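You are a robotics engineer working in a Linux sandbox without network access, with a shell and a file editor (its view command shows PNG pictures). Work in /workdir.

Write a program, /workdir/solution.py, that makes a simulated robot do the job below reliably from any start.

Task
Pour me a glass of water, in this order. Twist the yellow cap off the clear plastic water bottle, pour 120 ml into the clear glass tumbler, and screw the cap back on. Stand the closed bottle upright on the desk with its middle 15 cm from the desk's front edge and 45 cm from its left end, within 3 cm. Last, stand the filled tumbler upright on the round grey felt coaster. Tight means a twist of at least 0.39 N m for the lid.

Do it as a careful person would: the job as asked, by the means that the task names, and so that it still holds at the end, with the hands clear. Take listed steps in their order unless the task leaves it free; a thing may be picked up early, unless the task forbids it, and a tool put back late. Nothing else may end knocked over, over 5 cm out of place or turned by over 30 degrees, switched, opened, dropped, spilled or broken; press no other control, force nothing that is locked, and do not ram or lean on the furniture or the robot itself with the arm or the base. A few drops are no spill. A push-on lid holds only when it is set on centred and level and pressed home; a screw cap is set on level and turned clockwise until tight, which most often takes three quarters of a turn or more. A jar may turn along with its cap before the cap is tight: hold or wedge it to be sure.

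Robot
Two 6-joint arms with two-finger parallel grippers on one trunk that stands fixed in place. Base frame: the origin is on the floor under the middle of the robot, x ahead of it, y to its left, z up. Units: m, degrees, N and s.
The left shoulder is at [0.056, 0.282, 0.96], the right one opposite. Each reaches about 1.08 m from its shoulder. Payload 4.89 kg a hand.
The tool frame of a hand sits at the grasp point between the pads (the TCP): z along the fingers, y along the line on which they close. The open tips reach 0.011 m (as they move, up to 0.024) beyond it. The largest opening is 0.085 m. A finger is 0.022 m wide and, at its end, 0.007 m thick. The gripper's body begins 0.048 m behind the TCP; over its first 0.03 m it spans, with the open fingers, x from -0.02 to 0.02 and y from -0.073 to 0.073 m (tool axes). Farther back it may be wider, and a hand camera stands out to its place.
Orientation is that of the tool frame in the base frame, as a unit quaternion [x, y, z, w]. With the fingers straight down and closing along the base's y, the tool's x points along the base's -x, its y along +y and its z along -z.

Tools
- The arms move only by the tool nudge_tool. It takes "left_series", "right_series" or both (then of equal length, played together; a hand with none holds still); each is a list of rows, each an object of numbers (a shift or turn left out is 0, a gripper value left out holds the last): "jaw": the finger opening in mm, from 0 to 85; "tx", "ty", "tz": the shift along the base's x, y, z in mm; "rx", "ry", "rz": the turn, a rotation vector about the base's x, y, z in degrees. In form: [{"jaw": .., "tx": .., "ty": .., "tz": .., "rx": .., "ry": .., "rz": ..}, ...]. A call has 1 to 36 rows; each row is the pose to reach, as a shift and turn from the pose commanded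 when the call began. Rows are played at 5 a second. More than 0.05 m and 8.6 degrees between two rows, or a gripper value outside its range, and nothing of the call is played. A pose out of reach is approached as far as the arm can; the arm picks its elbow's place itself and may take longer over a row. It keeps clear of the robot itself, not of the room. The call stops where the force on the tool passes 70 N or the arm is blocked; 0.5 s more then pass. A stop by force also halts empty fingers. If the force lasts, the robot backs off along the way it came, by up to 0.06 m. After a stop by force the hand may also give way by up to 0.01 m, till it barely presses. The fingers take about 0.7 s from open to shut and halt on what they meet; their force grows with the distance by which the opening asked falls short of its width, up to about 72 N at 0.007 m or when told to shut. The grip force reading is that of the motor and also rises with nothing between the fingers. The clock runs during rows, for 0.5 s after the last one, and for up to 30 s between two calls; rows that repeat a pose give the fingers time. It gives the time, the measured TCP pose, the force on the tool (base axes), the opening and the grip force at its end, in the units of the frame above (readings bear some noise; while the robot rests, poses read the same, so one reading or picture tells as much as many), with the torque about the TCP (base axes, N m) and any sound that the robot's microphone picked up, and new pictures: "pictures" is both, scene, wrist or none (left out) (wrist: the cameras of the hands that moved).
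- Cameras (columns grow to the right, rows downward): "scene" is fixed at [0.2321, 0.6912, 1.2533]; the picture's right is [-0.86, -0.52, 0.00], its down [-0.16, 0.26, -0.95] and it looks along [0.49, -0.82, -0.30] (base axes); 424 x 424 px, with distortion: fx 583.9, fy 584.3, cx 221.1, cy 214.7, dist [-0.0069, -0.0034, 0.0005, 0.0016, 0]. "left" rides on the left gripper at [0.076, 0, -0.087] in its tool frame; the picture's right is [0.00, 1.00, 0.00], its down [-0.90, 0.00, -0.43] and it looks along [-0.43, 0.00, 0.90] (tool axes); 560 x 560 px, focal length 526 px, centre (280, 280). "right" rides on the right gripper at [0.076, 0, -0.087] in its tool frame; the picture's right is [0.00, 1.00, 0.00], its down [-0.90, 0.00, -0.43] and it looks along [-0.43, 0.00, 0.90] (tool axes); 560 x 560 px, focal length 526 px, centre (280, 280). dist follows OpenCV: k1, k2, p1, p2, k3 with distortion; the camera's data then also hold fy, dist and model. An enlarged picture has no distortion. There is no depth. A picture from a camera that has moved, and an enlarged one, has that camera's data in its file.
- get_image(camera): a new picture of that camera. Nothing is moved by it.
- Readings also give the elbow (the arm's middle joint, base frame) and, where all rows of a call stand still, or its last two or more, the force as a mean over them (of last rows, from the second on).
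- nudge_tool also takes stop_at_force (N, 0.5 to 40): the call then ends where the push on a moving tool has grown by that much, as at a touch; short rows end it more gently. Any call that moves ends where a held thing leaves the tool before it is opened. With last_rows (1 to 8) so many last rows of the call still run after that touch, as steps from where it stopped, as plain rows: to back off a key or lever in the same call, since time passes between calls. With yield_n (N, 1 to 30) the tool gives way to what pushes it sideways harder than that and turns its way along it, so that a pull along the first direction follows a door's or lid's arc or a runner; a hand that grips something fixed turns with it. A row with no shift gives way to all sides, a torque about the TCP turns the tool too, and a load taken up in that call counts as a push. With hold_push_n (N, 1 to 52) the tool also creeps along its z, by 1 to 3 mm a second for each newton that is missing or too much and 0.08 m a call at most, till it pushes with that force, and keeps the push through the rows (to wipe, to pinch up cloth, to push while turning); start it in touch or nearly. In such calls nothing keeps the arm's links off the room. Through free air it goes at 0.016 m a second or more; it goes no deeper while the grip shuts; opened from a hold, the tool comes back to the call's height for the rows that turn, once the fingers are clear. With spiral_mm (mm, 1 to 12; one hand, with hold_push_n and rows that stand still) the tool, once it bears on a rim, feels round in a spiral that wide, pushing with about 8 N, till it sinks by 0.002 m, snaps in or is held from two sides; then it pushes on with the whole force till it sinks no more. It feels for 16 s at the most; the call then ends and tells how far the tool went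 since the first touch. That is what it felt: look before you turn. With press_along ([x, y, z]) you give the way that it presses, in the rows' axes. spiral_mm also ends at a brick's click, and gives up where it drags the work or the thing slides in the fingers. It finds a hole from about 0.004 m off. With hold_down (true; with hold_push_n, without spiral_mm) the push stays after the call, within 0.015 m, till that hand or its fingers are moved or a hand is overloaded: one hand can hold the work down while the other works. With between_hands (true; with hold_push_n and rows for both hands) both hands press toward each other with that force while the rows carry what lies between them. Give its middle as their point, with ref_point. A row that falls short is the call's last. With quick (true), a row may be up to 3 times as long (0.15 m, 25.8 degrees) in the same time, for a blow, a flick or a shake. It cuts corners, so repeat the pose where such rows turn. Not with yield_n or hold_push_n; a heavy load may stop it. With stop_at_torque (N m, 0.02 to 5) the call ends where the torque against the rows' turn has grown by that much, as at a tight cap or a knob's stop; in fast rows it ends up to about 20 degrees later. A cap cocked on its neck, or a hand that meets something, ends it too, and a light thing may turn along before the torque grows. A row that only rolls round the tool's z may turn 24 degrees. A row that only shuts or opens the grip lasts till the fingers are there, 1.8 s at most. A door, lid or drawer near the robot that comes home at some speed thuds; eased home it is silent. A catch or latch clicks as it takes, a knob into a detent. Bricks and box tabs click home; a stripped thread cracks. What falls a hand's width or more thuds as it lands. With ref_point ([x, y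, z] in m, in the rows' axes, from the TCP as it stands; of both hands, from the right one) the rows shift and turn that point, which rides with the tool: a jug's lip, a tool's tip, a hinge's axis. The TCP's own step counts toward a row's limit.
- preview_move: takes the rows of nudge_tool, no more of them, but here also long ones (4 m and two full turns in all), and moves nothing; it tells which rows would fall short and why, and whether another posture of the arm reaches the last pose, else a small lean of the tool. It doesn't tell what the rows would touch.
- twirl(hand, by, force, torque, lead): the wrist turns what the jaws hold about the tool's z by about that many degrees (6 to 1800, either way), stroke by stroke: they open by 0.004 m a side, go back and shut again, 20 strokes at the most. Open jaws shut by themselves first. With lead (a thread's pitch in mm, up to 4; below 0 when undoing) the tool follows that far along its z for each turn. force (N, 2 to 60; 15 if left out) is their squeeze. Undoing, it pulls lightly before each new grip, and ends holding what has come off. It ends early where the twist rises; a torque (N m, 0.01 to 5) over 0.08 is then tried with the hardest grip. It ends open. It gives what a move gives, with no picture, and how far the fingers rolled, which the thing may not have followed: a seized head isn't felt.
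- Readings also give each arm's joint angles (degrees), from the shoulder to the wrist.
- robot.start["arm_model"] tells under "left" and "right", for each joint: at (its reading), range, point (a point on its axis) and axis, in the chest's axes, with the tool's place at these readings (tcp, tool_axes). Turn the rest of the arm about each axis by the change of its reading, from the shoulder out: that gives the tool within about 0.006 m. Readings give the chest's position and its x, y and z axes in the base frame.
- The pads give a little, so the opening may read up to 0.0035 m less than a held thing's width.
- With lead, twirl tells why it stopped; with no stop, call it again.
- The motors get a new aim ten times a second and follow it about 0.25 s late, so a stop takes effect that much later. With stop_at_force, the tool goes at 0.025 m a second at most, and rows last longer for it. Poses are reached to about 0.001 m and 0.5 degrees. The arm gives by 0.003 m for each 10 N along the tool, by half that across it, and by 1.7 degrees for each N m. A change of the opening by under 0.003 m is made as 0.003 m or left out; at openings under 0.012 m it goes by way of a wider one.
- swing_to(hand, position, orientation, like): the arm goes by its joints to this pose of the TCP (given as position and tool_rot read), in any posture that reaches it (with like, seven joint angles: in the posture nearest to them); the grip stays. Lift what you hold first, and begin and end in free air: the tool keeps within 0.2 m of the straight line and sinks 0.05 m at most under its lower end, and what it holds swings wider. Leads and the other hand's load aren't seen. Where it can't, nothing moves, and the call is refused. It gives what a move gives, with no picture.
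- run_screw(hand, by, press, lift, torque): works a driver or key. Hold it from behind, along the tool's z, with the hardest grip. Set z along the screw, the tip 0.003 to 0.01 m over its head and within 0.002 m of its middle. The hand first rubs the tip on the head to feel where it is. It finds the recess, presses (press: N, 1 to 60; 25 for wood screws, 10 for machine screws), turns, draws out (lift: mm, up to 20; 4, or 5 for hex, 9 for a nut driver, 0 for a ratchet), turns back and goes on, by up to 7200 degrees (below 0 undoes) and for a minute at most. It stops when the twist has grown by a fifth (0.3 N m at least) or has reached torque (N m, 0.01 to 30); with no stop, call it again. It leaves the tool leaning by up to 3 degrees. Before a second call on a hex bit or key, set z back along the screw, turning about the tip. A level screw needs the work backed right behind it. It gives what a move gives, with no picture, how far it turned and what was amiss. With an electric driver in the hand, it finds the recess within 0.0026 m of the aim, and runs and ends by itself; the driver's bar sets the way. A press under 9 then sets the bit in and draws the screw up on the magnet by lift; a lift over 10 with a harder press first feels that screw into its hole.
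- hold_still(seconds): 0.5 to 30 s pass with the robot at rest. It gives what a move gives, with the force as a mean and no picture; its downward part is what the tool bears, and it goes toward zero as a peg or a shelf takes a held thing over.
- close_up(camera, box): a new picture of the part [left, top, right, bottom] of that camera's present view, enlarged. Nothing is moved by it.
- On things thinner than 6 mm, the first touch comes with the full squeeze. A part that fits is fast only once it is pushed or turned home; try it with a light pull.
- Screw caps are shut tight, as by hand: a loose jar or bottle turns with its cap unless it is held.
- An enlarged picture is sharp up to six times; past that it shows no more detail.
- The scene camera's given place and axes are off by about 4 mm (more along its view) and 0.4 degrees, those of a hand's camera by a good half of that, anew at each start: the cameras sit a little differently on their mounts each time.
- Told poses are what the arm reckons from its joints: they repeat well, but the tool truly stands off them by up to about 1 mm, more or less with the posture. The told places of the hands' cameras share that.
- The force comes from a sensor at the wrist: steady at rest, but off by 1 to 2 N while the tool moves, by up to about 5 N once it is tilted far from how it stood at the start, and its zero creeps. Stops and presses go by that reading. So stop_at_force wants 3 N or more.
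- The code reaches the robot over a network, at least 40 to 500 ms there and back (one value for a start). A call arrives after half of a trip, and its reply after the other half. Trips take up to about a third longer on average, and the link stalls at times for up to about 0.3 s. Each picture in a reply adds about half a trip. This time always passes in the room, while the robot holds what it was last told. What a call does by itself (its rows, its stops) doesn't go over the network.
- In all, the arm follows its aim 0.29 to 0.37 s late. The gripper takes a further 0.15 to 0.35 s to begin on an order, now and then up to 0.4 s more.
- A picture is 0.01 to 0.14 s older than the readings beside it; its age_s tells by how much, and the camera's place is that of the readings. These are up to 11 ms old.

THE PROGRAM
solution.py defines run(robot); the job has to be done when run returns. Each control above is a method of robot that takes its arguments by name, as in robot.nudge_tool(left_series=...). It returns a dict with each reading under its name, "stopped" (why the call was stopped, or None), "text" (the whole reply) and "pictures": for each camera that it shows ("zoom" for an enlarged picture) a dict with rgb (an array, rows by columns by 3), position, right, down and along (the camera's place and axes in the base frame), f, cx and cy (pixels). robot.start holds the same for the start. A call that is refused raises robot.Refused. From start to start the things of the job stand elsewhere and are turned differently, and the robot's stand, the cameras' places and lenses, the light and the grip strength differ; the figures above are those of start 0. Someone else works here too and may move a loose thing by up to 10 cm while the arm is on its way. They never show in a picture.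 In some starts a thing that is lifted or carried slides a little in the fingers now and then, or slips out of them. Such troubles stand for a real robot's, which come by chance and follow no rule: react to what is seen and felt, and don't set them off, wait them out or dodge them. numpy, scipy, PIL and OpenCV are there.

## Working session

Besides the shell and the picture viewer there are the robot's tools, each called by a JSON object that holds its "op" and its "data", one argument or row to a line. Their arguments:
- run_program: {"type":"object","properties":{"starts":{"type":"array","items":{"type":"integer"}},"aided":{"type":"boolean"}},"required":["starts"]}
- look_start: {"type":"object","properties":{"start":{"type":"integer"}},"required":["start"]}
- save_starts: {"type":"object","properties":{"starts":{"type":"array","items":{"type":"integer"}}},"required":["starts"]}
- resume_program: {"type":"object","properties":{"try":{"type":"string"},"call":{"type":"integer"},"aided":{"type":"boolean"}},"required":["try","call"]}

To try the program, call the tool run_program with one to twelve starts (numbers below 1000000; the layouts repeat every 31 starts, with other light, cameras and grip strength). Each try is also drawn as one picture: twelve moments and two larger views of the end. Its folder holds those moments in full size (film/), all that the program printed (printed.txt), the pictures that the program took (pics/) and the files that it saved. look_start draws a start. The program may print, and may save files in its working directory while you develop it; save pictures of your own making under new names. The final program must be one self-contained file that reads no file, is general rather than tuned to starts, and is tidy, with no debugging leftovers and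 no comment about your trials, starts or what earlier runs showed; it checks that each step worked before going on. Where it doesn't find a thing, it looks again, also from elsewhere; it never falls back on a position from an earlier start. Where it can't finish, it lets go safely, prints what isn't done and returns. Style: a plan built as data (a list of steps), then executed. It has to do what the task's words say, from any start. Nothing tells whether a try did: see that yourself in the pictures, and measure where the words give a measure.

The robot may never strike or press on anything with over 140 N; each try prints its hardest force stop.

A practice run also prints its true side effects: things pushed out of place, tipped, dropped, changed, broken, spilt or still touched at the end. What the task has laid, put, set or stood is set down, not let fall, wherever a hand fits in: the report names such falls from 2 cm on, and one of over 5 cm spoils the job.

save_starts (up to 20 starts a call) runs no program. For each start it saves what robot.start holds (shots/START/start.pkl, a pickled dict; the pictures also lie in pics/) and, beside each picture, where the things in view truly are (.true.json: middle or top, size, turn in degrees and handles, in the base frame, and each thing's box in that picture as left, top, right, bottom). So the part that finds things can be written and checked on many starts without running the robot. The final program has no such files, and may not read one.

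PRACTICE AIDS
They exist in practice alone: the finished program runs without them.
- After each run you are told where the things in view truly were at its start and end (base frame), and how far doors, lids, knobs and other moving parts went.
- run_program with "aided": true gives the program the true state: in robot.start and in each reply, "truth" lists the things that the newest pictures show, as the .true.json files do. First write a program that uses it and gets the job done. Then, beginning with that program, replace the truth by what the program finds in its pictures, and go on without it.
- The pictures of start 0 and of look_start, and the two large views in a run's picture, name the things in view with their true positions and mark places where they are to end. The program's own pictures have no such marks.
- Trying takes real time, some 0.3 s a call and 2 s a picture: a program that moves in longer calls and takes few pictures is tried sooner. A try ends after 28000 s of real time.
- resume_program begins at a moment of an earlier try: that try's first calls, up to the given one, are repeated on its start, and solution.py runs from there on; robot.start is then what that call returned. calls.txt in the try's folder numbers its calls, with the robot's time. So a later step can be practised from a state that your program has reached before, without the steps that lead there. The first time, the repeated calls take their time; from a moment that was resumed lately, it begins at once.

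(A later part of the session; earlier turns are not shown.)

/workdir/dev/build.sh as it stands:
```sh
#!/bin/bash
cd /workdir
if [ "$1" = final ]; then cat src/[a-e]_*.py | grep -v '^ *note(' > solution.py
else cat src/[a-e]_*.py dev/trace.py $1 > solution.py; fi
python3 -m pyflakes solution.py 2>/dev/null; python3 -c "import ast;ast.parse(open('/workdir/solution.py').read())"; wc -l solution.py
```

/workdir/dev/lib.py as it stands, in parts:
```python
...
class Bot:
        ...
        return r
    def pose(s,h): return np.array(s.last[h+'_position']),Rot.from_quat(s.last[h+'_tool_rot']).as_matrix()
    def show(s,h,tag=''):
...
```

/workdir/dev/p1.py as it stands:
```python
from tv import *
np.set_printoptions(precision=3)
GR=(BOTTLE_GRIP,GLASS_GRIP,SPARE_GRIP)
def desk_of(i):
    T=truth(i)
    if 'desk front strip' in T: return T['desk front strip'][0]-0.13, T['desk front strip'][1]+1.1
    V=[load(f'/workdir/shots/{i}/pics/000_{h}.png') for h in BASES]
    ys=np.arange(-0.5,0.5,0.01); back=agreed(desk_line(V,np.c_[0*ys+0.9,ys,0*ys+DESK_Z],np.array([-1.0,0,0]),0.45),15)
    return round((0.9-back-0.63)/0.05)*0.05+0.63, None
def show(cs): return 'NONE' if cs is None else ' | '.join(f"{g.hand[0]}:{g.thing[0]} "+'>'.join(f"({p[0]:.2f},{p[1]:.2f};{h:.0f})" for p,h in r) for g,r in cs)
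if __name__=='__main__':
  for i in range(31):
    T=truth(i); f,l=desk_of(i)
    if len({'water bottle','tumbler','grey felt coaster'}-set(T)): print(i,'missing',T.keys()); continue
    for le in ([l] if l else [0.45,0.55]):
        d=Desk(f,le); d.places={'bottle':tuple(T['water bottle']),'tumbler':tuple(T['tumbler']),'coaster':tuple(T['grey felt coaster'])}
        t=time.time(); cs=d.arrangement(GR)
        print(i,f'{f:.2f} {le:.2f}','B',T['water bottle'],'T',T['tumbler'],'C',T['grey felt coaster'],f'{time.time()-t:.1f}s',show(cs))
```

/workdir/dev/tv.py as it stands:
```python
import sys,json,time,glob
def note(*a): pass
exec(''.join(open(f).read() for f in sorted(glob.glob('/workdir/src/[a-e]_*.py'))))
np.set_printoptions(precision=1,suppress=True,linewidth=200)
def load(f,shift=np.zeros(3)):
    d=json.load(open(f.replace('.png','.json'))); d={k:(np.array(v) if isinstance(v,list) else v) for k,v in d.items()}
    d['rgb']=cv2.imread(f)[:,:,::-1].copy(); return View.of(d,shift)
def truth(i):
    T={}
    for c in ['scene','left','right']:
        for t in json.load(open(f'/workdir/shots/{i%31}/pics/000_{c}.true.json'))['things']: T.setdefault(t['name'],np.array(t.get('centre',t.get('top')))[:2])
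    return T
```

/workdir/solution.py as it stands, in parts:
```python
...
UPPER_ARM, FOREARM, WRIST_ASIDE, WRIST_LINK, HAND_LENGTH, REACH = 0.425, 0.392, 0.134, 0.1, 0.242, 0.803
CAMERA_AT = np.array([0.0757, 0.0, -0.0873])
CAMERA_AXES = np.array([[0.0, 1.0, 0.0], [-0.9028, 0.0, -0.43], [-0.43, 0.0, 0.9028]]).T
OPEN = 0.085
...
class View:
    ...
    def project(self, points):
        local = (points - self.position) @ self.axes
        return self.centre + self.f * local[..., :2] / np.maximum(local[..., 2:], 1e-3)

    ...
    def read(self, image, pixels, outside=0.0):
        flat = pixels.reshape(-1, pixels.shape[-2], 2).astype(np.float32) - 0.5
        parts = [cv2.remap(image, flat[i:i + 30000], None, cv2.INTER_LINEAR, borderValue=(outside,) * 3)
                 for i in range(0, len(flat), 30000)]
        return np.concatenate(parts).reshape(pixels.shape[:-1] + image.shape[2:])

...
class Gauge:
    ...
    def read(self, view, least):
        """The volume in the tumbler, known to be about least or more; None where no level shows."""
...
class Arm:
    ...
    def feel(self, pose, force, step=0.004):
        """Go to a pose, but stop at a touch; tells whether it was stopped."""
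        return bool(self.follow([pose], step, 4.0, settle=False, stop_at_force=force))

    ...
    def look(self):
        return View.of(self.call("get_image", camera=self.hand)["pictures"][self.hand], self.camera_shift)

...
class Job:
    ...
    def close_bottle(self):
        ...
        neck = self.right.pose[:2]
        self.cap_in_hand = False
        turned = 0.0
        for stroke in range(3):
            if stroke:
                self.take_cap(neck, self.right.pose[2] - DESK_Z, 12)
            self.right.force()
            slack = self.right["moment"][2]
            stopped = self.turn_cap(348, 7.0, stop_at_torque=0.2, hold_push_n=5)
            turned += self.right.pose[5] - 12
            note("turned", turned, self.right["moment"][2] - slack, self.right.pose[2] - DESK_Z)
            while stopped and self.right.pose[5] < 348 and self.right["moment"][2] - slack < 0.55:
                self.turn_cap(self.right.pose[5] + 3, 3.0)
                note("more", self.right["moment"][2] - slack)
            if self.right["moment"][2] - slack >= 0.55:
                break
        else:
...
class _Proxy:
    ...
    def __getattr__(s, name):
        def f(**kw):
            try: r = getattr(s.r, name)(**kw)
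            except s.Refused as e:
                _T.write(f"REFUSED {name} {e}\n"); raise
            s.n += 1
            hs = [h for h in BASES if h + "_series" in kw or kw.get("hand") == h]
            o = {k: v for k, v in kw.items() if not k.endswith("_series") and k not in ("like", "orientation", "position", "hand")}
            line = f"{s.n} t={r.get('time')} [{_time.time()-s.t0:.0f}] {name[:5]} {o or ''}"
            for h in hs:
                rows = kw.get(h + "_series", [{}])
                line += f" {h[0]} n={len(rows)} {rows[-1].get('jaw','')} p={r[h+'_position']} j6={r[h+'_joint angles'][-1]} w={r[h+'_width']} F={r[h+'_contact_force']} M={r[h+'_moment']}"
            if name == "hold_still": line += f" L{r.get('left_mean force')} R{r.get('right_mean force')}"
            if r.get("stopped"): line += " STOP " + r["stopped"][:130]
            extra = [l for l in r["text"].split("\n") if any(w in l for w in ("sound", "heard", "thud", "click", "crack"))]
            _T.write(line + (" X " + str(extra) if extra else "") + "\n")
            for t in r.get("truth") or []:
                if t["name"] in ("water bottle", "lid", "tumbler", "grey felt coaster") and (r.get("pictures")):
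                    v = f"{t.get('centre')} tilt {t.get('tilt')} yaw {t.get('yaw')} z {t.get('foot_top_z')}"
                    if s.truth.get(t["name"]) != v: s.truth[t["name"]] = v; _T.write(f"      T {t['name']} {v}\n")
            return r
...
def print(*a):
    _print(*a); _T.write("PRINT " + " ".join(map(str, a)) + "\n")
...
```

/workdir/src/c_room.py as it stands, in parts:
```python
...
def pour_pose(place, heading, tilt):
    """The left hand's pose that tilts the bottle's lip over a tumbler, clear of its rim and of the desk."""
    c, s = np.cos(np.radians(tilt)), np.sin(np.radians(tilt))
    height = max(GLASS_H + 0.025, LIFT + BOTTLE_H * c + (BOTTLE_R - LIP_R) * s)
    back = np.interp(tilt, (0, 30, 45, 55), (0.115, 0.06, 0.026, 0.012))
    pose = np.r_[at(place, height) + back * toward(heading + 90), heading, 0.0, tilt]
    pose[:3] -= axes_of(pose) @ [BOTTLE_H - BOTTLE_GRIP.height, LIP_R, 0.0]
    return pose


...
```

```bash
cd /workdir/dev; cat > mock.py <<'E'
import sys,os,json,numpy as np
os.makedirs('/tmp/mock',exist_ok=True)
import p1
from scipy.spatial.transform import Rotation as Rot
def go(i,le=None,fault=None):
    os.chdir('/tmp/mock'); G={}; exec(open('/workdir/solution.py').read(),G)
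    T=p1.truth(i); f,l=p1.desk_of(i); l=l or le or 0.5
    W={'bottle':np.array(T['water bottle']),'tumbler':np.array(T['tumbler']),'coaster':np.array(T['grey felt coaster'])}
    class Refused(Exception): pass
    class R:
        def __init__(s):
            s.Refused=Refused; s.t=0; s.p={'left':np.array([.49,.27,1.19]),'right':np.array([.51,-.22,1.19])}; s.R={h:np.diag([-1.,1,-1]) for h in s.p}
            s.w={h:0.085 for h in s.p}; s.held={h:None for h in s.p}; s.turn=330; s.vol=0; s.flow=0; s.M=0; s.F={h:0 for h in s.p}; s.start=s.reply()
        def reply(s,stop=None,**k):
            r={'time':round(s.t,1),'stopped':stop,'text':'','pictures':{}}
            for h in s.p: r.update({h+'_position':s.p[h].round(4).tolist(),h+'_tool_rot':Rot.from_matrix(s.R[h]).as_quat().round(3).tolist(),h+'_width':s.w[h],h+'_contact_force':[0,0,s.F[h]],h+'_mean force':[0,0,s.F[h]],h+'_moment':[0,0,s.M],h+'_joint angles':[0]*7})
            r.update(k); return r
        def tick(s,dt):
            s.t+=dt
            if s.held['left']=='bottle':
                tilt=np.degrees(np.arccos(np.clip(s.R['left'][2,0],-1,1))); s.vol+=max(0,(tilt-73)*15-s.vol)/8*dt
        def nudge_tool(s,left_series=None,right_series=None,**k):
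            h='left' if left_series else 'right'; rows=left_series or right_series; assert 1<=len(rows)<=36
            json.dumps([rows,k]); p0,R0=s.p[h].copy(),s.R[h].copy(); stop=None; s.tick(0.2)
            for row in rows:
                p=p0+np.array([row.get(a,0) for a in('tx','ty','tz')])/1000; Rn=Rot.from_rotvec([row.get(a,0) for a in('rx','ry','rz')],degrees=True).as_matrix()@R0
                d=Rot.from_matrix(s.R[h].T@Rn).as_rotvec(degrees=True)
                assert np.linalg.norm(p-s.p[h])<=0.05 and (np.linalg.norm(d)<=8.6 or (np.linalg.norm(d[:2])<0.5 and abs(d[2])<=24)),(p-s.p[h],d)
                s.F[h]=-5 if s.held[h] in W and p[2]>(0.8405 if s.held[h]=='bottle' else 0.8165 if h=='right' else 0.8125) else 0
                if s.held[h]=='cap':
                    if p[2]<0.984: s.turn+=d[2]; s.turn=max(s.turn,0); s.M=max(0,s.turn-310)*0.03
                    if 'stop_at_torque' in k and s.M>k['stop_at_torque']: stop='torque'
                    if s.turn>0 and p[2]>0.985: stop='as much as was asked'; break
                    if 'stop_at_force' in k and p[2]<0.981 and p[2]<s.p[h][2]: p[2]=0.981; stop='as much as was asked'
                s.p[h],s.R[h]=p,Rn; s.tick(0.2)
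                if s.held[h] in W and s.R[h][2,0]*(1 if h=='left' else -1)>0.7: W[s.held[h]]=p[:2].copy()
                if 'jaw' in row:
                    s.held[h]=None; s.w[h]=row['jaw']/1000
                    for n,w,q,lo,hi in (('cap',0.0312,W['bottle'],0.95,1.0),('bottle',0.0632,W['bottle'],0.8,0.9),('tumbler',0.0772,W['tumbler'],0.8,0.85)):
                        if s.w[h]<w and np.linalg.norm(p[:2]-q)<0.015 and lo<p[2]<hi: s.held[h]=n; s.w[h]=w; break
                if fault: stop=fault(s,h,W) or stop
                if stop: break
            s.tick(0.5); return s.reply(stop)
        def swing_to(s,hand,position,orientation,like):
            json.dumps([position,orientation,like]); s.p[hand]=np.array(position); s.R[hand]=Rot.from_quat(orientation).as_matrix(); s.tick(3); return s.reply()
        def hold_still(s,seconds): s.tick(seconds+0.5); return s.reply()
        def pic(s,h):
            A=s.R[h]@G['CAMERA_AXES']; s.tick(0.3)
            return dict(rgb=np.zeros((560,560,3),np.uint8),position=s.p[h]+s.R[h]@G['CAMERA_AT'],right=A[:,0],down=A[:,1],along=A[:,2],f=526,cx=280,cy=280,age_s=0.05)
        def get_image(s,camera): return s.reply(pictures={camera:s.pic(camera)})
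        def close_up(s,camera,box): json.dumps(box); return s.reply(pictures={'zoom':s.pic(camera)})
    r=R()
    def seen(n,h):
        def f(views,area,*a):
            ok=[v for v in views if np.abs(v.project(G['at'](W[n],h))-280).max()<270]
            return W[n]+np.random.randn(2)*0.001 if ok and area[0]<W[n][0]<area[1] and area[2]<W[n][1]<area[3] else None
        return f
    G.update(camera_shift=lambda v:np.zeros(3),find_desk=lambda v:(f,l),find_bottle=seen('bottle',0.21),find_glass=seen('tumbler',0.05),find_coaster=seen('coaster',0),glass_foot=lambda v,p:G['at'](p))
    G['Gauge'].read=lambda s,v,l: r.vol if r.vol>5 else None; G['Gauge'].in_place=lambda s,v:True
    G['run'](r); print(i,'t',round(r.t),'vol',round(r.vol),'turn',r.turn,np.round(W['bottle']-(f+.15,l-.45),3),np.round(W['tumbler']-W['coaster'],3),r.held)
if __name__=='__main__':
    for i in map(int,sys.argv[1:]): go(i)
E
python3 mock.py 0 1 17 24 13 2>&1 | tail -30; cut -c1-150 /tmp/mock/trace.txt | awk '{print}' | sed -n 1,400p | grep -vE 'get_i|found' | cut -c1-110 | head -170 | tail -110
```

```text
The tumbler holds 118 ml.
Could not screw the cap back on: the right arm did not get to its aim: as much as was asked.
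Traceback (most recent call last):
  File "<string>", line 1187, in run
  File "<string>", line 1024, in close_bottle
  File "<string>", line 967, in find_neck
  File "<string>", line 726, in move
Failed: the right arm did not get to its aim: as much as was asked

During handling of the above exception, another exception occurred:

Traceback (most recent call last):
  File "/workdir/dev/mock.py", line 62, in <module>
    for i in map(int,sys.argv[1:]): go(i)
                                    ~~^^^
  File "/workdir/dev/mock.py", line 60, in go
    G['run'](r); print(i,'t',round(r.t),'vol',round(r.vol),'turn',r.turn,np.round(W['bottle']-(f+.15,l-.45),3),np.round(W['tumbler']-W['coaster'],3),r.held)
    ~~~~~~~~^^^
  File "<string>", line 1241, in run
  File "<string>", line 1191, in run
  File "<string>", line 1168, in make_safe
  File "<string>", line 847, in rest
  File "<string>", line 726, in move
Failed: the right arm did not get to its aim: as much as was asked
63 t=98.9 [0] nudge  r n=18  p=[0.7488, -0.0307, 1.06] j6=0 w=0.0312 F=[0, 0, 0] M=[0, 0, 0.0]
64 t=103.2 [0] nudge  r n=18  p=[0.7628, -0.121, 1.06] j6=0 w=0.0312 F=[0, 0, 0] M=[0, 0, 0.0]
65 t=107.5 [0] nudge  r n=18  p=[0.7759, -0.2062, 1.06] j6=0 w=0.0312 F=[0, 0, 0] M=[0, 0, 0.0]
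66 t=109.4 [0] nudge  r n=6  p=[0.776, -0.2063, 0.8908] j6=0 w=0.0312 F=[0, 0, 0] M=[0, 0, 0.0]
68 t=110.0 [0] close {'camera': 'right', 'box': [126, 0, 459, 333]}
   # foot (0.8377 -0.0441 0.7500)
69 t=113.1 [0] nudge  l n=12  p=[0.8816, 0.0742, 0.86] j6=0 w=0.0632 F=[0, 0, -5] M=[0, 0, 0.0]
70 t=114.2 [0] nudge  l n=2  p=[0.8811, 0.0752, 0.86] j6=0 w=0.0632 F=[0, 0, -5] M=[0, 0, 0.0]
71 t=117.5 [0] nudge  l n=13  p=[0.8791, 0.0698, 0.854] j6=0 w=0.0632 F=[0, 0, -5] M=[0, 0, 0.0]
72 t=117.8 [0] close {'camera': 'right', 'box': [126, 0, 459, 333]}
73 t=119.3 [0] nudge  l n=4  p=[0.8796, 0.0711, 0.8448] j6=0 w=0.0632 F=[0, 0, -5] M=[0, 0, 0.0]
74 t=119.6 [0] close {'camera': 'right', 'box': [126, 0, 459, 333]}
   # pour 58.0000 0.0000 0.0000 1.0000
75 t=120.5 [0] nudge  l n=1  p=[0.8805, 0.0733, 0.8422] j6=0 w=0.0632 F=[0, 0, -5] M=[0, 0, 0.0]
76 t=120.8 [0] close {'camera': 'right', 'box': [126, 0, 459, 333]}
   # pour 60.5000 0.0000 0.0000 1.2000
77 t=121.7 [0] nudge  l n=1  p=[0.8811, 0.0752, 0.8394] j6=0 w=0.0632 F=[0, 0, 0] M=[0, 0, 0.0]
78 t=122.0 [0] close {'camera': 'right', 'box': [126, 0, 459, 333]}
   # pour 63.0000 0.0000 0.0000 1.2000
79 t=122.9 [0] nudge  l n=1  p=[0.8817, 0.077, 0.8364] j6=0 w=0.0632 F=[0, 0, 0] M=[0, 0, 0.0]
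80 t=123.2 [0] close {'camera': 'right', 'box': [126, 0, 459, 333]}
   # pour 65.5000 0.0000 0.0000 1.2000
81 t=124.1 [0] nudge  l n=1  p=[0.8823, 0.0785, 0.8334] j6=0 w=0.0632 F=[0, 0, 0] M=[0, 0, 0.0]
82 t=124.4 [0] close {'camera': 'right', 'box': [126, 0, 459, 333]}
   # pour 68.0000 0.0000 0.0000 1.2000
83 t=125.3 [0] nudge  l n=1  p=[0.8828, 0.0799, 0.8373] j6=0 w=0.0632 F=[0, 0, 0] M=[0, 0, 0.0]
84 t=125.6 [0] close {'camera': 'right', 'box': [126, 0, 459, 333]}
   # pour 70.5000 0.0000 0.0000 1.2000
85 t=126.5 [0] nudge  l n=1  p=[0.8833, 0.0809, 0.8425] j6=0 w=0.0632 F=[0, 0, -5] M=[0, 0, 0.0]
86 t=126.8 [0] close {'camera': 'right', 'box': [126, 0, 459, 333]}
   # pour 73.0000 0.0000 0.0000 1.2000
87 t=127.7 [0] nudge  l n=1  p=[0.8835, 0.0819, 0.8478] j6=0 w=0.0632 F=[0, 0, -5] M=[0, 0, 0.0]
88 t=128.0 [0] close {'camera': 'right', 'box': [126, 0, 459, 333]}
   # pour 75.5000 0.0000 0.0000 1.2000
89 t=128.9 [0] nudge  l n=1  p=[0.8837, 0.0822, 0.851] j6=0 w=0.0632 F=[0, 0, -5] M=[0, 0, 0.0]
90 t=129.2 [0] close {'camera': 'right', 'box': [126, 0, 459, 333]}
   # pour 77.0000 12.0627 5.0261 1.2000
91 t=130.1 [0] nudge  l n=1  p=[0.8837, 0.0825, 0.8524] j6=0 w=0.0632 F=[0, 0, -5] M=[0, 0, 0.0]
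92 t=130.4 [0] close {'camera': 'right', 'box': [126, 0, 459, 333]}
   # pour 77.6522 20.0269 8.3445 1.2000
93 t=131.3 [0] nudge  l n=1  p=[0.8837, 0.0824, 0.8517] j6=0 w=0.0632 F=[0, 0, -5] M=[0, 0, 0.0]
94 t=131.6 [0] close {'camera': 'right', 'box': [126, 0, 459, 333]}
   # pour 77.3088 26.4507 5.9950 1.2000
95 t=132.5 [0] nudge  l n=1  p=[0.8838, 0.0824, 0.8525] j6=0 w=0.0632 F=[0, 0, -5] M=[0, 0, 0.0]
96 t=132.8 [0] close {'camera': 'right', 'box': [126, 0, 459, 333]}
   # pour 77.6703 32.5233 5.2069 1.2000
97 t=133.7 [0] nudge  l n=1  p=[0.8838, 0.0826, 0.8537] j6=0 w=0.0632 F=[0, 0, -5] M=[0, 0, 0.0]
98 t=134.0 [0] close {'camera': 'right', 'box': [126, 0, 459, 333]}
   # pour 78.2682 38.8895 5.1828 1.2000
99 t=134.9 [0] nudge  l n=1  p=[0.8838, 0.0827, 0.8551] j6=0 w=0.0632 F=[0, 0, -5] M=[0, 0, 0.0]
100 t=135.2 [0] close {'camera': 'right', 'box': [126, 0, 459, 333]}
   # pour 78.8734 45.7030 5.4915 1.2000
101 t=136.1 [0] nudge  l n=1  p=[0.8839, 0.0828, 0.8561] j6=0 w=0.0632 F=[0, 0, -5] M=[0, 0, 0.0]
102 t=136.4 [0] close {'camera': 'right', 'box': [126, 0, 459, 333]}
   # pour 79.3859 52.6728 5.7431 1.2000
103 t=137.3 [0] nudge  l n=1  p=[0.8839, 0.0829, 0.8571] j6=0 w=0.0632 F=[0, 0, -5] M=[0, 0, 0.0]
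104 t=137.6 [0] close {'camera': 'right', 'box': [126, 0, 459, 333]}
   # pour 79.8230 59.5029 5.7500 1.2000
105 t=138.5 [1] nudge  l n=1  p=[0.8839, 0.083, 0.858] j6=0 w=0.0632 F=[0, 0, -5] M=[0, 0, 0.0]
106 t=138.8 [1] close {'camera': 'right', 'box': [126, 0, 459, 333]}
   # pour 80.2580 66.2970 5.6767 1.2000
107 t=139.7 [1] nudge  l n=1  p=[0.884, 0.083, 0.859] j6=0 w=0.0632 F=[0, 0, -5] M=[0, 0, 0.0]
108 t=140.0 [1] close {'camera': 'right', 'box': [126, 0, 459, 333]}
   # pour 80.7150 73.0579 5.6479 1.2000
109 t=140.9 [1] nudge  l n=1  p=[0.884, 0.0831, 0.86] j6=0 w=0.0632 F=[0, 0, -5] M=[0, 0, 0.0]
110 t=141.2 [1] close {'camera': 'right', 'box': [126, 0, 459, 333]}
   # pour 81.1806 79.9074 5.6710 1.2000
111 t=142.1 [1] nudge  l n=1  p=[0.8839, 0.0831, 0.861] j6=0 w=0.0632 F=[0, 0, -5] M=[0, 0, 0.0]
112 t=142.4 [1] close {'camera': 'right', 'box': [126, 0, 459, 333]}
   # pour 81.6393 86.8190 5.7338 1.2000
113 t=143.3 [1] nudge  l n=1  p=[0.884, 0.0831, 0.8614] j6=0 w=0.0632 F=[0, 0, -5] M=[0, 0, 0.0]
114 t=143.6 [1] close {'camera': 'right', 'box': [126, 0, 459, 333]}
   # pour 81.8665 93.3749 5.6115 1.2000
115 t=144.5 [1] nudge  l n=1  p=[0.884, 0.0831, 0.8611] j6=0 w=0.0632 F=[0, 0, -5] M=[0, 0, 0.0]
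116 t=144.8 [1] close {'camera': 'right', 'box': [126, 0, 459, 333]}
   # pour 81.6678 98.5490 4.8875 1.2000
117 t=145.7 [1] nudge  l n=1  p=[0.884, 0.0831, 0.8604] j6=0 w=0.0632 F=[0, 0, -5] M=[0, 0, 0.0]
118 t=146.0 [1] close {'camera': 'right', 'box': [126, 0, 459, 333]}
   # pour 81.3694 102.4612 3.7860 1.2000
119 t=146.9 [1] nudge  l n=1  p=[0.884, 0.0831, 0.8601] j6=0 w=0.0632 F=[0, 0, -5] M=[0, 0, 0.0]
120 t=147.2 [1] close {'camera': 'right', 'box': [126, 0, 459, 333]}
   # pour 81.2048 105.4195 2.8627 1.2000
121 t=148.1 [1] nudge  l n=1  p=[0.884, 0.0831, 0.8599] j6=0 w=0.0632 F=[0, 0, -5] M=[0, 0, 0.0]
122 t=148.4 [1] close {'camera': 'right', 'box': [126, 0, 459, 333]}
   # pour 81.1752 107.8392 2.2408 1.2000
123 t=149.3 [1] nudge  l n=1  p=[0.8839, 0.0831, 0.8601] j6=0 w=0.0632 F=[0, 0, -5] M=[0, 0, 0.0]
124 t=149.6 [1] close {'camera': 'right', 'box': [126, 0, 459, 333]}
   # pour 81.2059 109.9925 1.9054 1.2000
125 t=150.5 [1] nudge  l n=1  p=[0.884, 0.083, 0.8602] j6=0 w=0.0632 F=[0, 0, -5] M=[0, 0, 0.0]
126 t=150.8 [1] close {'camera': 'right', 'box': [126, 0, 459, 333]}
   # pour 81.2823 111.9894 1.7292 1.2000
127 t=151.7 [1] nudge  l n=1  p=[0.884, 0.0831, 0.8605] j6=0 w=0.0632 F=[0, 0, -5] M=[0, 0, 0.0]
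128 t=152.0 [1] close {'camera': 'right', 'box': [126, 0, 459, 333]}
   # pour 81.4115 113.9060 1.6306 1.2000
129 t=152.9 [1] nudge  l n=1  p=[0.884, 0.0832, 0.8608] j6=0 w=0.0632 F=[0, 0, -5] M=[0, 0, 0.0]
130 t=153.2 [1] close {'camera': 'right', 'box': [126, 0, 459, 333]}
   # pour 81.5703 115.9228 1.6389 1.2000
131 t=154.1 [1] nudge  l n=1  p=[0.884, 0.0831, 0.8612] j6=0 w=0.0632 F=[0, 0, -5] M=[0, 0, 0.0]
132 t=154.4 [1] close {'camera': 'right', 'box': [126, 0, 459, 333]}
   # pour 81.7266 118.0057 1.7082 1.2000
133 t=155.9 [1] nudge  l n=4  p=[0.8802, 0.0726, 0.843] j6=0 w=0.0632 F=[0, 0, -5] M=[0, 0, 0.0]
134 t=156.9 [1] hold_ {'seconds': 0.5} L[0, 0, -5] R[0, 0, 0]
135 t=157.2 [1] close {'camera': 'right', 'box': [126, 0, 459, 333]}
136 t=161.1 [1] nudge  l n=16  p=[0.8811, 0.0752, 0.86] j6=0 w=0.0632 F=[0, 0, -5] M=[0, 0, 0.0]
PRINT The tumbler holds 118 ml.
137 t=164.0 [1] nudge  l n=11  p=[0.735, 0.06, 0.86] j6=0 w=0.0632 F=[0, 0, -5] M=[0, 0, 0.0]
138 t=165.0 [1] hold_ {'seconds': 0.5} L[0, 0, -5] R[0, 0, 0]
139 t=167.5 [1] nudge {'stop_at_force': 3.0} l n=9  p=[0.735, 0.06, 0.836] j6=0 w=0.0632 F=[0, 0, 0] M=[0, 0, 
140 t=168.5 [1] hold_ {'seconds': 0.5} L[0, 0, 0] R[0, 0, 0]
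   # set down -0.0040 5
```

```bash
cd /workdir/dev; sed -i "s/if s.held\[h\]=='cap':/if s.held[h]=='cap' and np.linalg.norm(p[:2]-W['bottle'])<0.01:/" mock.py; sed -i 's/height = max(GLASS_H + 0.025, LIFT + BOTTLE_H/height = 0.025 + max(GLASS_H, BOTTLE_H/' ../src/c_room.py; grep -n "height = 0.025" ../src/c_room.py; ./build.sh; python3 mock.py $(seq 0 30) 2>&1 | grep -v -e Done -e "holds 1[12]" | tail -50
```

```text
66:    height = 0.025 + max(GLASS_H, BOTTLE_H * c + (BOTTLE_R - LIP_R) * s)
1241 solution.py
0 t 260 vol 118 turn 331.0254433977549 [-0.  0.] [-0.002 -0.   ] {'left': None, 'right': None}
1 t 289 vol 118 turn 331.0237909687768 [0. 0.] [0.    0.002] {'left': None, 'right': None}
2 t 264 vol 118 turn 330.9607468300914 [ 0. -0.] [-0.001 -0.002] {'left': None, 'right': None}
3 t 266 vol 118 turn 330.94845159415576 [0. 0.] [0.001 0.001] {'left': None, 'right': None}
4 t 263 vol 118 turn 331.07233636782644 [ 0. -0.] [-0.001  0.001] {'left': None, 'right': None}
5 t 240 vol 118 turn 330.9799565654299 [-0.  0.] [0.001 0.002] {'left': None, 'right': None}
6 t 240 vol 118 turn 331.05615338095765 [ 0. -0.] [0.    0.001] {'left': None, 'right': None}
7 t 288 vol 118 turn 331.0924696102221 [0. 0.] [ 0.    -0.001] {'left': None, 'right': None}
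8 t 242 vol 118 turn 331.0416340527478 [-0. -0.] [-0.  0.] {'left': None, 'right': None}
9 t 265 vol 118 turn 330.92570573945005 [-0. -0.] [-0. -0.] {'left': None, 'right': None}
10 t 269 vol 118 turn 331.0620589133653 [-0.  0.] [ 0.002 -0.002] {'left': None, 'right': None}
11 t 281 vol 118 turn 330.9435571287861 [0. 0.] [ 0.    -0.001] {'left': None, 'right': None}
12 t 287 vol 118 turn 331.0489709867306 [0. 0.] [-0.  0.] {'left': None, 'right': None}
13 t 285 vol 118 turn 330.9607841780675 [-0.  0.] [-0.002  0.001] {'left': None, 'right': None}
14 t 243 vol 118 turn 330.9940720261787 [-0.  0.] [0.001 0.001] {'left': None, 'right': None}
15 t 288 vol 118 turn 330.94421559685753 [-0.  0.] [-0.001  0.002] {'left': None, 'right': None}
16 t 284 vol 118 turn 331.05198234222314 [-0. -0.] [0.001 0.001] {'left': None, 'right': None}
17 t 293 vol 118 turn 331.0231197571823 [-0.  0.] [ 0.001 -0.   ] {'left': None, 'right': None}
18 t 265 vol 118 turn 330.94648924237373 [ 0. -0.] [-0.002  0.001] {'left': None, 'right': None}
19 t 269 vol 118 turn 330.9361918854829 [ 0. -0.] [-0. -0.] {'left': None, 'right': None}
20 t 261 vol 118 turn 330.95541732221864 [0. 0.] [-0.     0.002] {'left': None, 'right': None}
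21 t 286 vol 118 turn 331.02316182969963 [0. 0.] [-0.002 -0.001] {'left': None, 'right': None}
22 t 265 vol 118 turn 331.004415248832 [ 0. -0.] [ 0.002 -0.   ] {'left': None, 'right': None}
23 t 269 vol 118 turn 331.0094385870756 [-0.  0.] [-0.     0.001] {'left': None, 'right': None}
24 t 317 vol 118 turn 330.99064961276156 [-0.  0.] [-0.001  0.001] {'left': None, 'right': None}
25 t 266 vol 118 turn 330.9990556717996 [-0. -0.] [0.    0.001] {'left': None, 'right': None}
26 t 289 vol 118 turn 331.06856817924796 [ 0. -0.] [-0.001  0.001] {'left': None, 'right': None}
27 t 289 vol 118 turn 331.03475965134277 [-0. -0.] [-0.001 -0.   ] {'left': None, 'right': None}
28 t 263 vol 118 turn 331.0708198009976 [ 0. -0.] [ 0.001 -0.001] {'left': None, 'right': None}
29 t 245 vol 118 turn 330.95006128636754 [0. 0.] [-0.001 -0.   ] {'left': None, 'right': None}
30 t 288 vol 118 turn 330.96280604153736 [0. 0.] [-0.  0.] {'left': None, 'right': None}
```

{"op": "run_program", "data": {
  "starts": [0,1,24,13],
  "aided": true
}}

```text
start 0: the program crashed; ended at 99 s after 59 calls; force stops 0; side effects: water bottle is still touched; water bottle/cap is still touched; picture: runs/010_start0/film.png
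truly, at the start (base frame, m): water bottle middle [0.716, 0.21, 0.856], turned -105.0 degrees; tumbler middle [0.838, -0.045, 0.796], turned 95.0 degrees; desk front strip top [0.81, -0.55, 0.75], turned -90.0 degrees; grey felt coaster middle [0.885, -0.181, 0.752], turned 83.0 degrees; lid middle [0.716, 0.21, 0.96], turned -105.0 degrees
truly, at the end (base frame, m): water bottle middle [0.728, 0.06, 0.856], turned -115.0 degrees; tumbler middle [0.838, -0.045, 0.796], turned 95.0 degrees; grey felt coaster middle [0.885, -0.181, 0.752], turned 83.0 degrees; lid middle [0.781, -0.19, 0.884], turned -18.0 degrees; mobile phone middle [1.083, -0.227, 0.758], turned -92.0 degrees; pen middle [1.06, 0.11, 0.755], turned -10.0 degrees; control key middle [1.11, -0.311, 0.778], slid to -0.0 (shut 0.0, open 0.004); remote battery cover middle [1.118, -0.133, 0.754], slid to 0.0 (shut 0.0, open 0.05); remote timer button middle [1.127, -0.147, 0.772], slid to -0.0 (shut 0.0, open 0.002); menu key middle [1.11, -0.334, 0.778], slid to -0.0 (shut 0.0, open 0.004); alt key middle [1.11, -0.358, 0.778], slid to -0.0 (shut 0.0, open 0.004); remote sleep button middle [1.134, -0.129, 0.772], slid to -0.0 (shut 0.0, open 0.002); wooden wrist rest middle [1.043, -0.45, 0.762], turned -90.0 degrees; shift key middle [1.129, -0.32, 0.78], slid to -0.0 (shut 0.0, open 0.004); remote swing button middle [1.146, -0.154, 0.772], slid to -0.0 (shut 0.0, open 0.002); z key middle [1.129, -0.351, 0.78], slid to -0.0 (shut 0.0, open 0.004)
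truly, parts that move: remote battery cover slides from 0 (shut) to 50 (open) mm: 0 at the start, 0 to 0 on the way, 0 at the end; control key slides from 0 (shut) to 4 (open) mm: -0 at the start, -0 to -0 on the way, -0 at the end; remote timer button slides from 0 (shut) to 2 (open) mm: -0 at the start, -0 to -0 on the way, -0 at the end; menu key slides from 0 (shut) to 4 (open) mm: -0 at the start, -0 to -0 on the way, -0 at the end; alt key slides from 0 (shut) to 4 (open) mm: -0 at the start, -0 to -0 on the way, -0 at the end; remote sleep button slides from 0 (shut) to 2 (open) mm: -0 at the start, -0 to -0 on the way, -0 at the end; shift key slides from 0 (shut) to 4 (open) mm: -0 at the start, -0 to -0 on the way, -0 at the end; remote swing button slides from 0 (shut) to 2 (open) mm: -0 at the start, -0 to -0 on the way, -0 at the end
Traceback (most recent call last):
  File "solution.py", line 1241, in run
    _run(_Proxy(robot))
    ~~~~^^^^^^^^^^^^^^^
  File "solution.py", line 1187, in run
    step.action(job)
    ~~~~~~~~~~~^^^^^
  File "solution.py", line 1105, in pour
    foot = glass_foot(self.right.look_closely(box)[0], place)
                      ~~~~~~~~~~~~~~~~~~~~~~~^^^^^
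  File "solution.py", line 758, in look_closely
    return View.of(picture, self.camera_shift), reply["time"] - picture["age_s"]
                                                ~~~~~^^^^^^^^
KeyError: 'time'

start 1: the program crashed; ended at 139 s after 79 calls; force stops 0; side effects: water bottle is still touched; water bottle/cap is still touched; picture: runs/010_start1/film.png
truly, at the start (base frame, m): water bottle middle [0.867, 0.39, 0.856], turned -143.0 degrees; tumbler middle [0.826, -0.051, 0.796], turned 0.0 degrees; desk front strip top [0.81, -0.6, 0.75], turned -90.0 degrees; grey felt coaster middle [0.792, -0.345, 0.752], turned -142.0 degrees; lid middle [0.867, 0.39, 0.96], turned -143.0 degrees
truly, at the end (base frame, m): water bottle middle [0.764, -0.02, 0.856], turned -167.0 degrees; tumbler middle [0.836, -0.139, 0.796], turned -6.0 degrees; desk front strip top [0.81, -0.6, 0.75], turned -90.0 degrees; grey felt coaster middle [0.792, -0.345, 0.752], turned -142.0 degrees; lid middle [0.779, -0.286, 0.884], turned -37.0 degrees; phone charging plug middle [0.963, -0.309, 0.753], turned -98.0 degrees; pen middle [1.06, 0.06, 0.755], turned -10.0 degrees; mobile phone middle [1.083, -0.276, 0.758], turned -91.0 degrees; control key middle [1.11, -0.36, 0.778], slid to -0.0 (shut 0.0, open 0.004); wooden wrist rest middle [1.044, -0.5, 0.762], turned -90.0 degrees; menu key middle [1.11, -0.384, 0.778], slid to -0.0 (shut 0.0, open 0.004); alt key middle [1.11, -0.408, 0.778], slid to -0.0 (shut 0.0, open 0.004); shift key middle [1.129, -0.37, 0.78], slid to -0.0 (shut 0.0, open 0.004); remote timer button middle [1.127, -0.197, 0.772], slid to -0.0 (shut 0.0, open 0.002); x key middle [1.129, -0.42, 0.78], slid to -0.0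 (shut 0.0, open 0.004); teaspoon middle [1.08, 0.22, 0.757], turned -78.0 degrees
truly, parts that move: remote battery cover slides from 0 (shut) to 50 (open) mm: 0 at the start, 0 to 0 on the way, 0 at the end; remote timer button slides from 0 (shut) to 2 (open) mm: -0 at the start, -0 to -0 on the way, -0 at the end; remote swing button slides from 0 (shut) to 2 (open) mm: -0 at the start, -0 to -0 on the way, -0 at the end; control key slides from 0 (shut) to 4 (open) mm: -0 at the start, -0 to -0 on the way, -0 at the end; menu key slides from 0 (shut) to 4 (open) mm: -0 at the start, -0 to -0 on the way, -0 at the end; shift key slides from 0 (shut) to 4 (open) mm: -0 at the start, -0 to -0 on the way, -0 at the end; alt key slides from 0 (shut) to 4 (open) mm: -0 at the start, -0 to -0 on the way, -0 at the end; x key slides from 0 (shut) to 4 (open) mm: -0 at the start, -0 to -0 on the way, -0 at the end
Traceback (most recent call last):
  File "solution.py", line 1241, in run
    _run(_Proxy(robot))
    ~~~~^^^^^^^^^^^^^^^
  File "solution.py", line 1187, in run
    step.action(job)
    ~~~~~~~~~~~^^^^^
  File "solution.py", line 1105, in pour
    foot = glass_foot(self.right.look_closely(box)[0], place)
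                      ~~~~~~~~~~~~~~~~~~~~~~~^^^^^
  File "solution.py", line 758, in look_closely
    return View.of(picture, self.camera_shift), reply["time"] - picture["age_s"]
                                                ~~~~~^^^^^^^^
KeyError: 'time'

start 24: the program crashed; ended at 167 s after 93 calls; force stops 0; side effects: water bottle is still touched; water bottle/cap is still touched; picture: runs/010_start24/film.png
truly, at the start (base frame, m): water bottle middle [0.725, 0.148, 0.856], turned 49.0 degrees; tumbler middle [0.946, 0.218, 0.796], turned -77.0 degrees; grey felt coaster middle [0.735, -0.217, 0.752], turned 50.0 degrees; lid middle [0.725, 0.148, 0.96], turned 49.0 degrees
truly, at the end (base frame, m): water bottle middle [0.731, 0.06, 0.857], turned 46.0 degrees; tumbler middle [0.835, -0.059, 0.796], turned -135.0 degrees; grey felt coaster middle [0.735, -0.217, 0.752], turned 50.0 degrees; lid middle [0.779, -0.209, 0.886], turned 151.0 degrees; phone charging plug middle [0.963, -0.259, 0.753], turned -98.0 degrees; mobile phone middle [1.083, -0.226, 0.758], turned -91.0 degrees; pen middle [1.06, 0.11, 0.755], turned -10.0 degrees; remote timer button middle [1.127, -0.147, 0.772], slid to -0.0 (shut 0.0, open 0.002); remote sleep button middle [1.134, -0.129, 0.772], slid to -0.0 (shut 0.0, open 0.002); remote swing button middle [1.146, -0.154, 0.772], slid to -0.0 (shut 0.0, open 0.002); remote fan button middle [1.153, -0.136, 0.772], slid to -0.0 (shut 0.0, open 0.002); teaspoon middle [1.08, 0.27, 0.757], turned -78.0 degrees; remote minus button middle [1.164, -0.161, 0.772], slid to -0.0 (shut 0.0, open 0.002); air conditioner remote middle [1.166, -0.152, 0.762], turned -111.0 degrees; remote plus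 button middle [1.171, -0.143, 0.772], slid to -0.0 (shut 0.0, open 0.002); remote mode button middle [1.183, -0.168, 0.772], slid to -0.0 (shut 0.0, open 0.002)
truly, parts that move: remote sleep button slides from 0 (shut) to 2 (open) mm: -0 at the start, -0 to -0 on the way, -0 at the end; remote timer button slides from 0 (shut) to 2 (open) mm: -0 at the start, -0 to -0 on the way, -0 at the end; remote fan button slides from 0 (shut) to 2 (open) mm: -0 at the start, -0 to -0 on the way, -0 at the end; remote swing button slides from 0 (shut) to 2 (open) mm: -0 at the start, -0 to -0 on the way, -0 at the end; remote plus button slides from 0 (shut) to 2 (open) mm: -0 at the start, -0 to -0 on the way, -0 at the end; remote minus button slides from 0 (shut) to 2 (open) mm: -0 at the start, -0 to -0 on the way, -0 at the end; remote mode button slides from 0 (shut) to 2 (open) mm: -0 at the start, -0 to -0 on the way, -0 at the end; remote power button slides from 0 (shut) to 2 (open) mm: -0 at the start, -0 to -0 on the way, -0 at the end
Traceback (most recent call last):
  File "solution.py", line 1241, in run
    _run(_Proxy(robot))
    ~~~~^^^^^^^^^^^^^^^
  File "solution.py", line 1187, in run
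    step.action(job)
    ~~~~~~~~~~~^^^^^
  File "solution.py", line 1105, in pour
    foot = glass_foot(self.right.look_closely(box)[0], place)
                      ~~~~~~~~~~~~~~~~~~~~~~~^^^^^
  File "solution.py", line 758, in look_closely
    return View.of(picture, self.camera_shift), reply["time"] - picture["age_s"]
                                                ~~~~~^^^^^^^^
KeyError: 'time'

start 13: the program crashed; ended at 135 s after 68 calls; force stops 0; side effects: water bottle is still touched; water bottle/cap is still touched; picture: runs/010_start13/film.png
truly, at the start (base frame, m): water bottle middle [0.849, -0.021, 0.856], turned -1.0 degrees; tumbler middle [0.727, -0.048, 0.796], turned -63.0 degrees; grey felt coaster middle [0.805, -0.324, 0.752], turned -50.0 degrees; lid middle [0.849, -0.021, 0.96], turned -1.0 degrees
truly, at the end (base frame, m): water bottle middle [0.717, 0.023, 0.857], turned -3.0 degrees; tumbler middle [0.73, -0.143, 0.796], turned -62.0 degrees; grey felt coaster middle [0.805, -0.324, 0.752], turned -50.0 degrees; lid middle [0.675, -0.29, 0.883], turned 132.0 degrees; phone charging plug middle [0.913, -0.309, 0.753], turned -98.0 degrees; pen middle [1.01, 0.06, 0.755], turned -10.0 degrees; teaspoon middle [1.03, 0.22, 0.757], turned -78.0 degrees; mobile phone middle [1.033, -0.277, 0.758], turned -92.0 degrees; wooden wrist rest middle [0.993, -0.5, 0.762], turned -90.0 degrees; phone side button middle [1.057, -0.316, 0.758], slid to -0.0 (shut 0.0, open 0.001); control key middle [1.06, -0.361, 0.778], slid to -0.0 (shut 0.0, open 0.004); menu key middle [1.06, -0.384, 0.778], slid to -0.0 (shut 0.0, open 0.004); alt key middle [1.06, -0.408, 0.778], slid to -0.0 (shut 0.0, open 0.004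); remote sleep button middle [1.084, -0.179, 0.772], slid to -0.0 (shut 0.0, open 0.002); remote timer button middle [1.077, -0.197, 0.772], slid to -0.0 (shut 0.0, open 0.002); shift key middle [1.079, -0.37, 0.78], slid to -0.0 (shut 0.0, open 0.004)
truly, parts that move: remote sleep button slides from 0 (shut) to 2 (open) mm: -0 at the start, -0 to -0 on the way, -0 at the end; remote timer button slides from 0 (shut) to 2 (open) mm: -0 at the start, -0 to -0 on the way, -0 at the end; remote fan button slides from 0 (shut) to 2 (open) mm: -0 at the start, -0 to -0 on the way, -0 at the end; remote swing button slides from 0 (shut) to 2 (open) mm: -0 at the start, -0 to -0 on the way, -0 at the end; remote plus button slides from 0 (shut) to 2 (open) mm: -0 at the start, -0 to -0 on the way, -0 at the end; remote minus button slides from 0 (shut) to 2 (open) mm: -0 at the start, -0 to -0 on the way, -0 at the end; phone side button slides from 0 (shut) to 1 (open) mm: -0 at the start, -0 to -0 on the way, -0 at the end; control key slides from 0 (shut) to 4 (open) mm: -0 at the start, -0 to -0 on the way, -0 at the end
The tumbler stands elsewhere; planning anew.
Traceback (most recent call last):
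  File "solution.py", line 1241, in run
    _run(_Proxy(robot))
    ~~~~^^^^^^^^^^^^^^^
  File "solution.py", line 1187, in run
    step.action(job)
    ~~~~~~~~~~~^^^^^
  File "solution.py", line 1105, in pour
    foot = glass_foot(self.right.look_closely(box)[0], place)
                      ~~~~~~~~~~~~~~~~~~~~~~~^^^^^
  File "solution.py", line 758, in look_closely
    return View.of(picture, self.camera_shift), reply["time"] - picture["age_s"]
                                                ~~~~~^^^^^^^^
KeyError: 'time'
```

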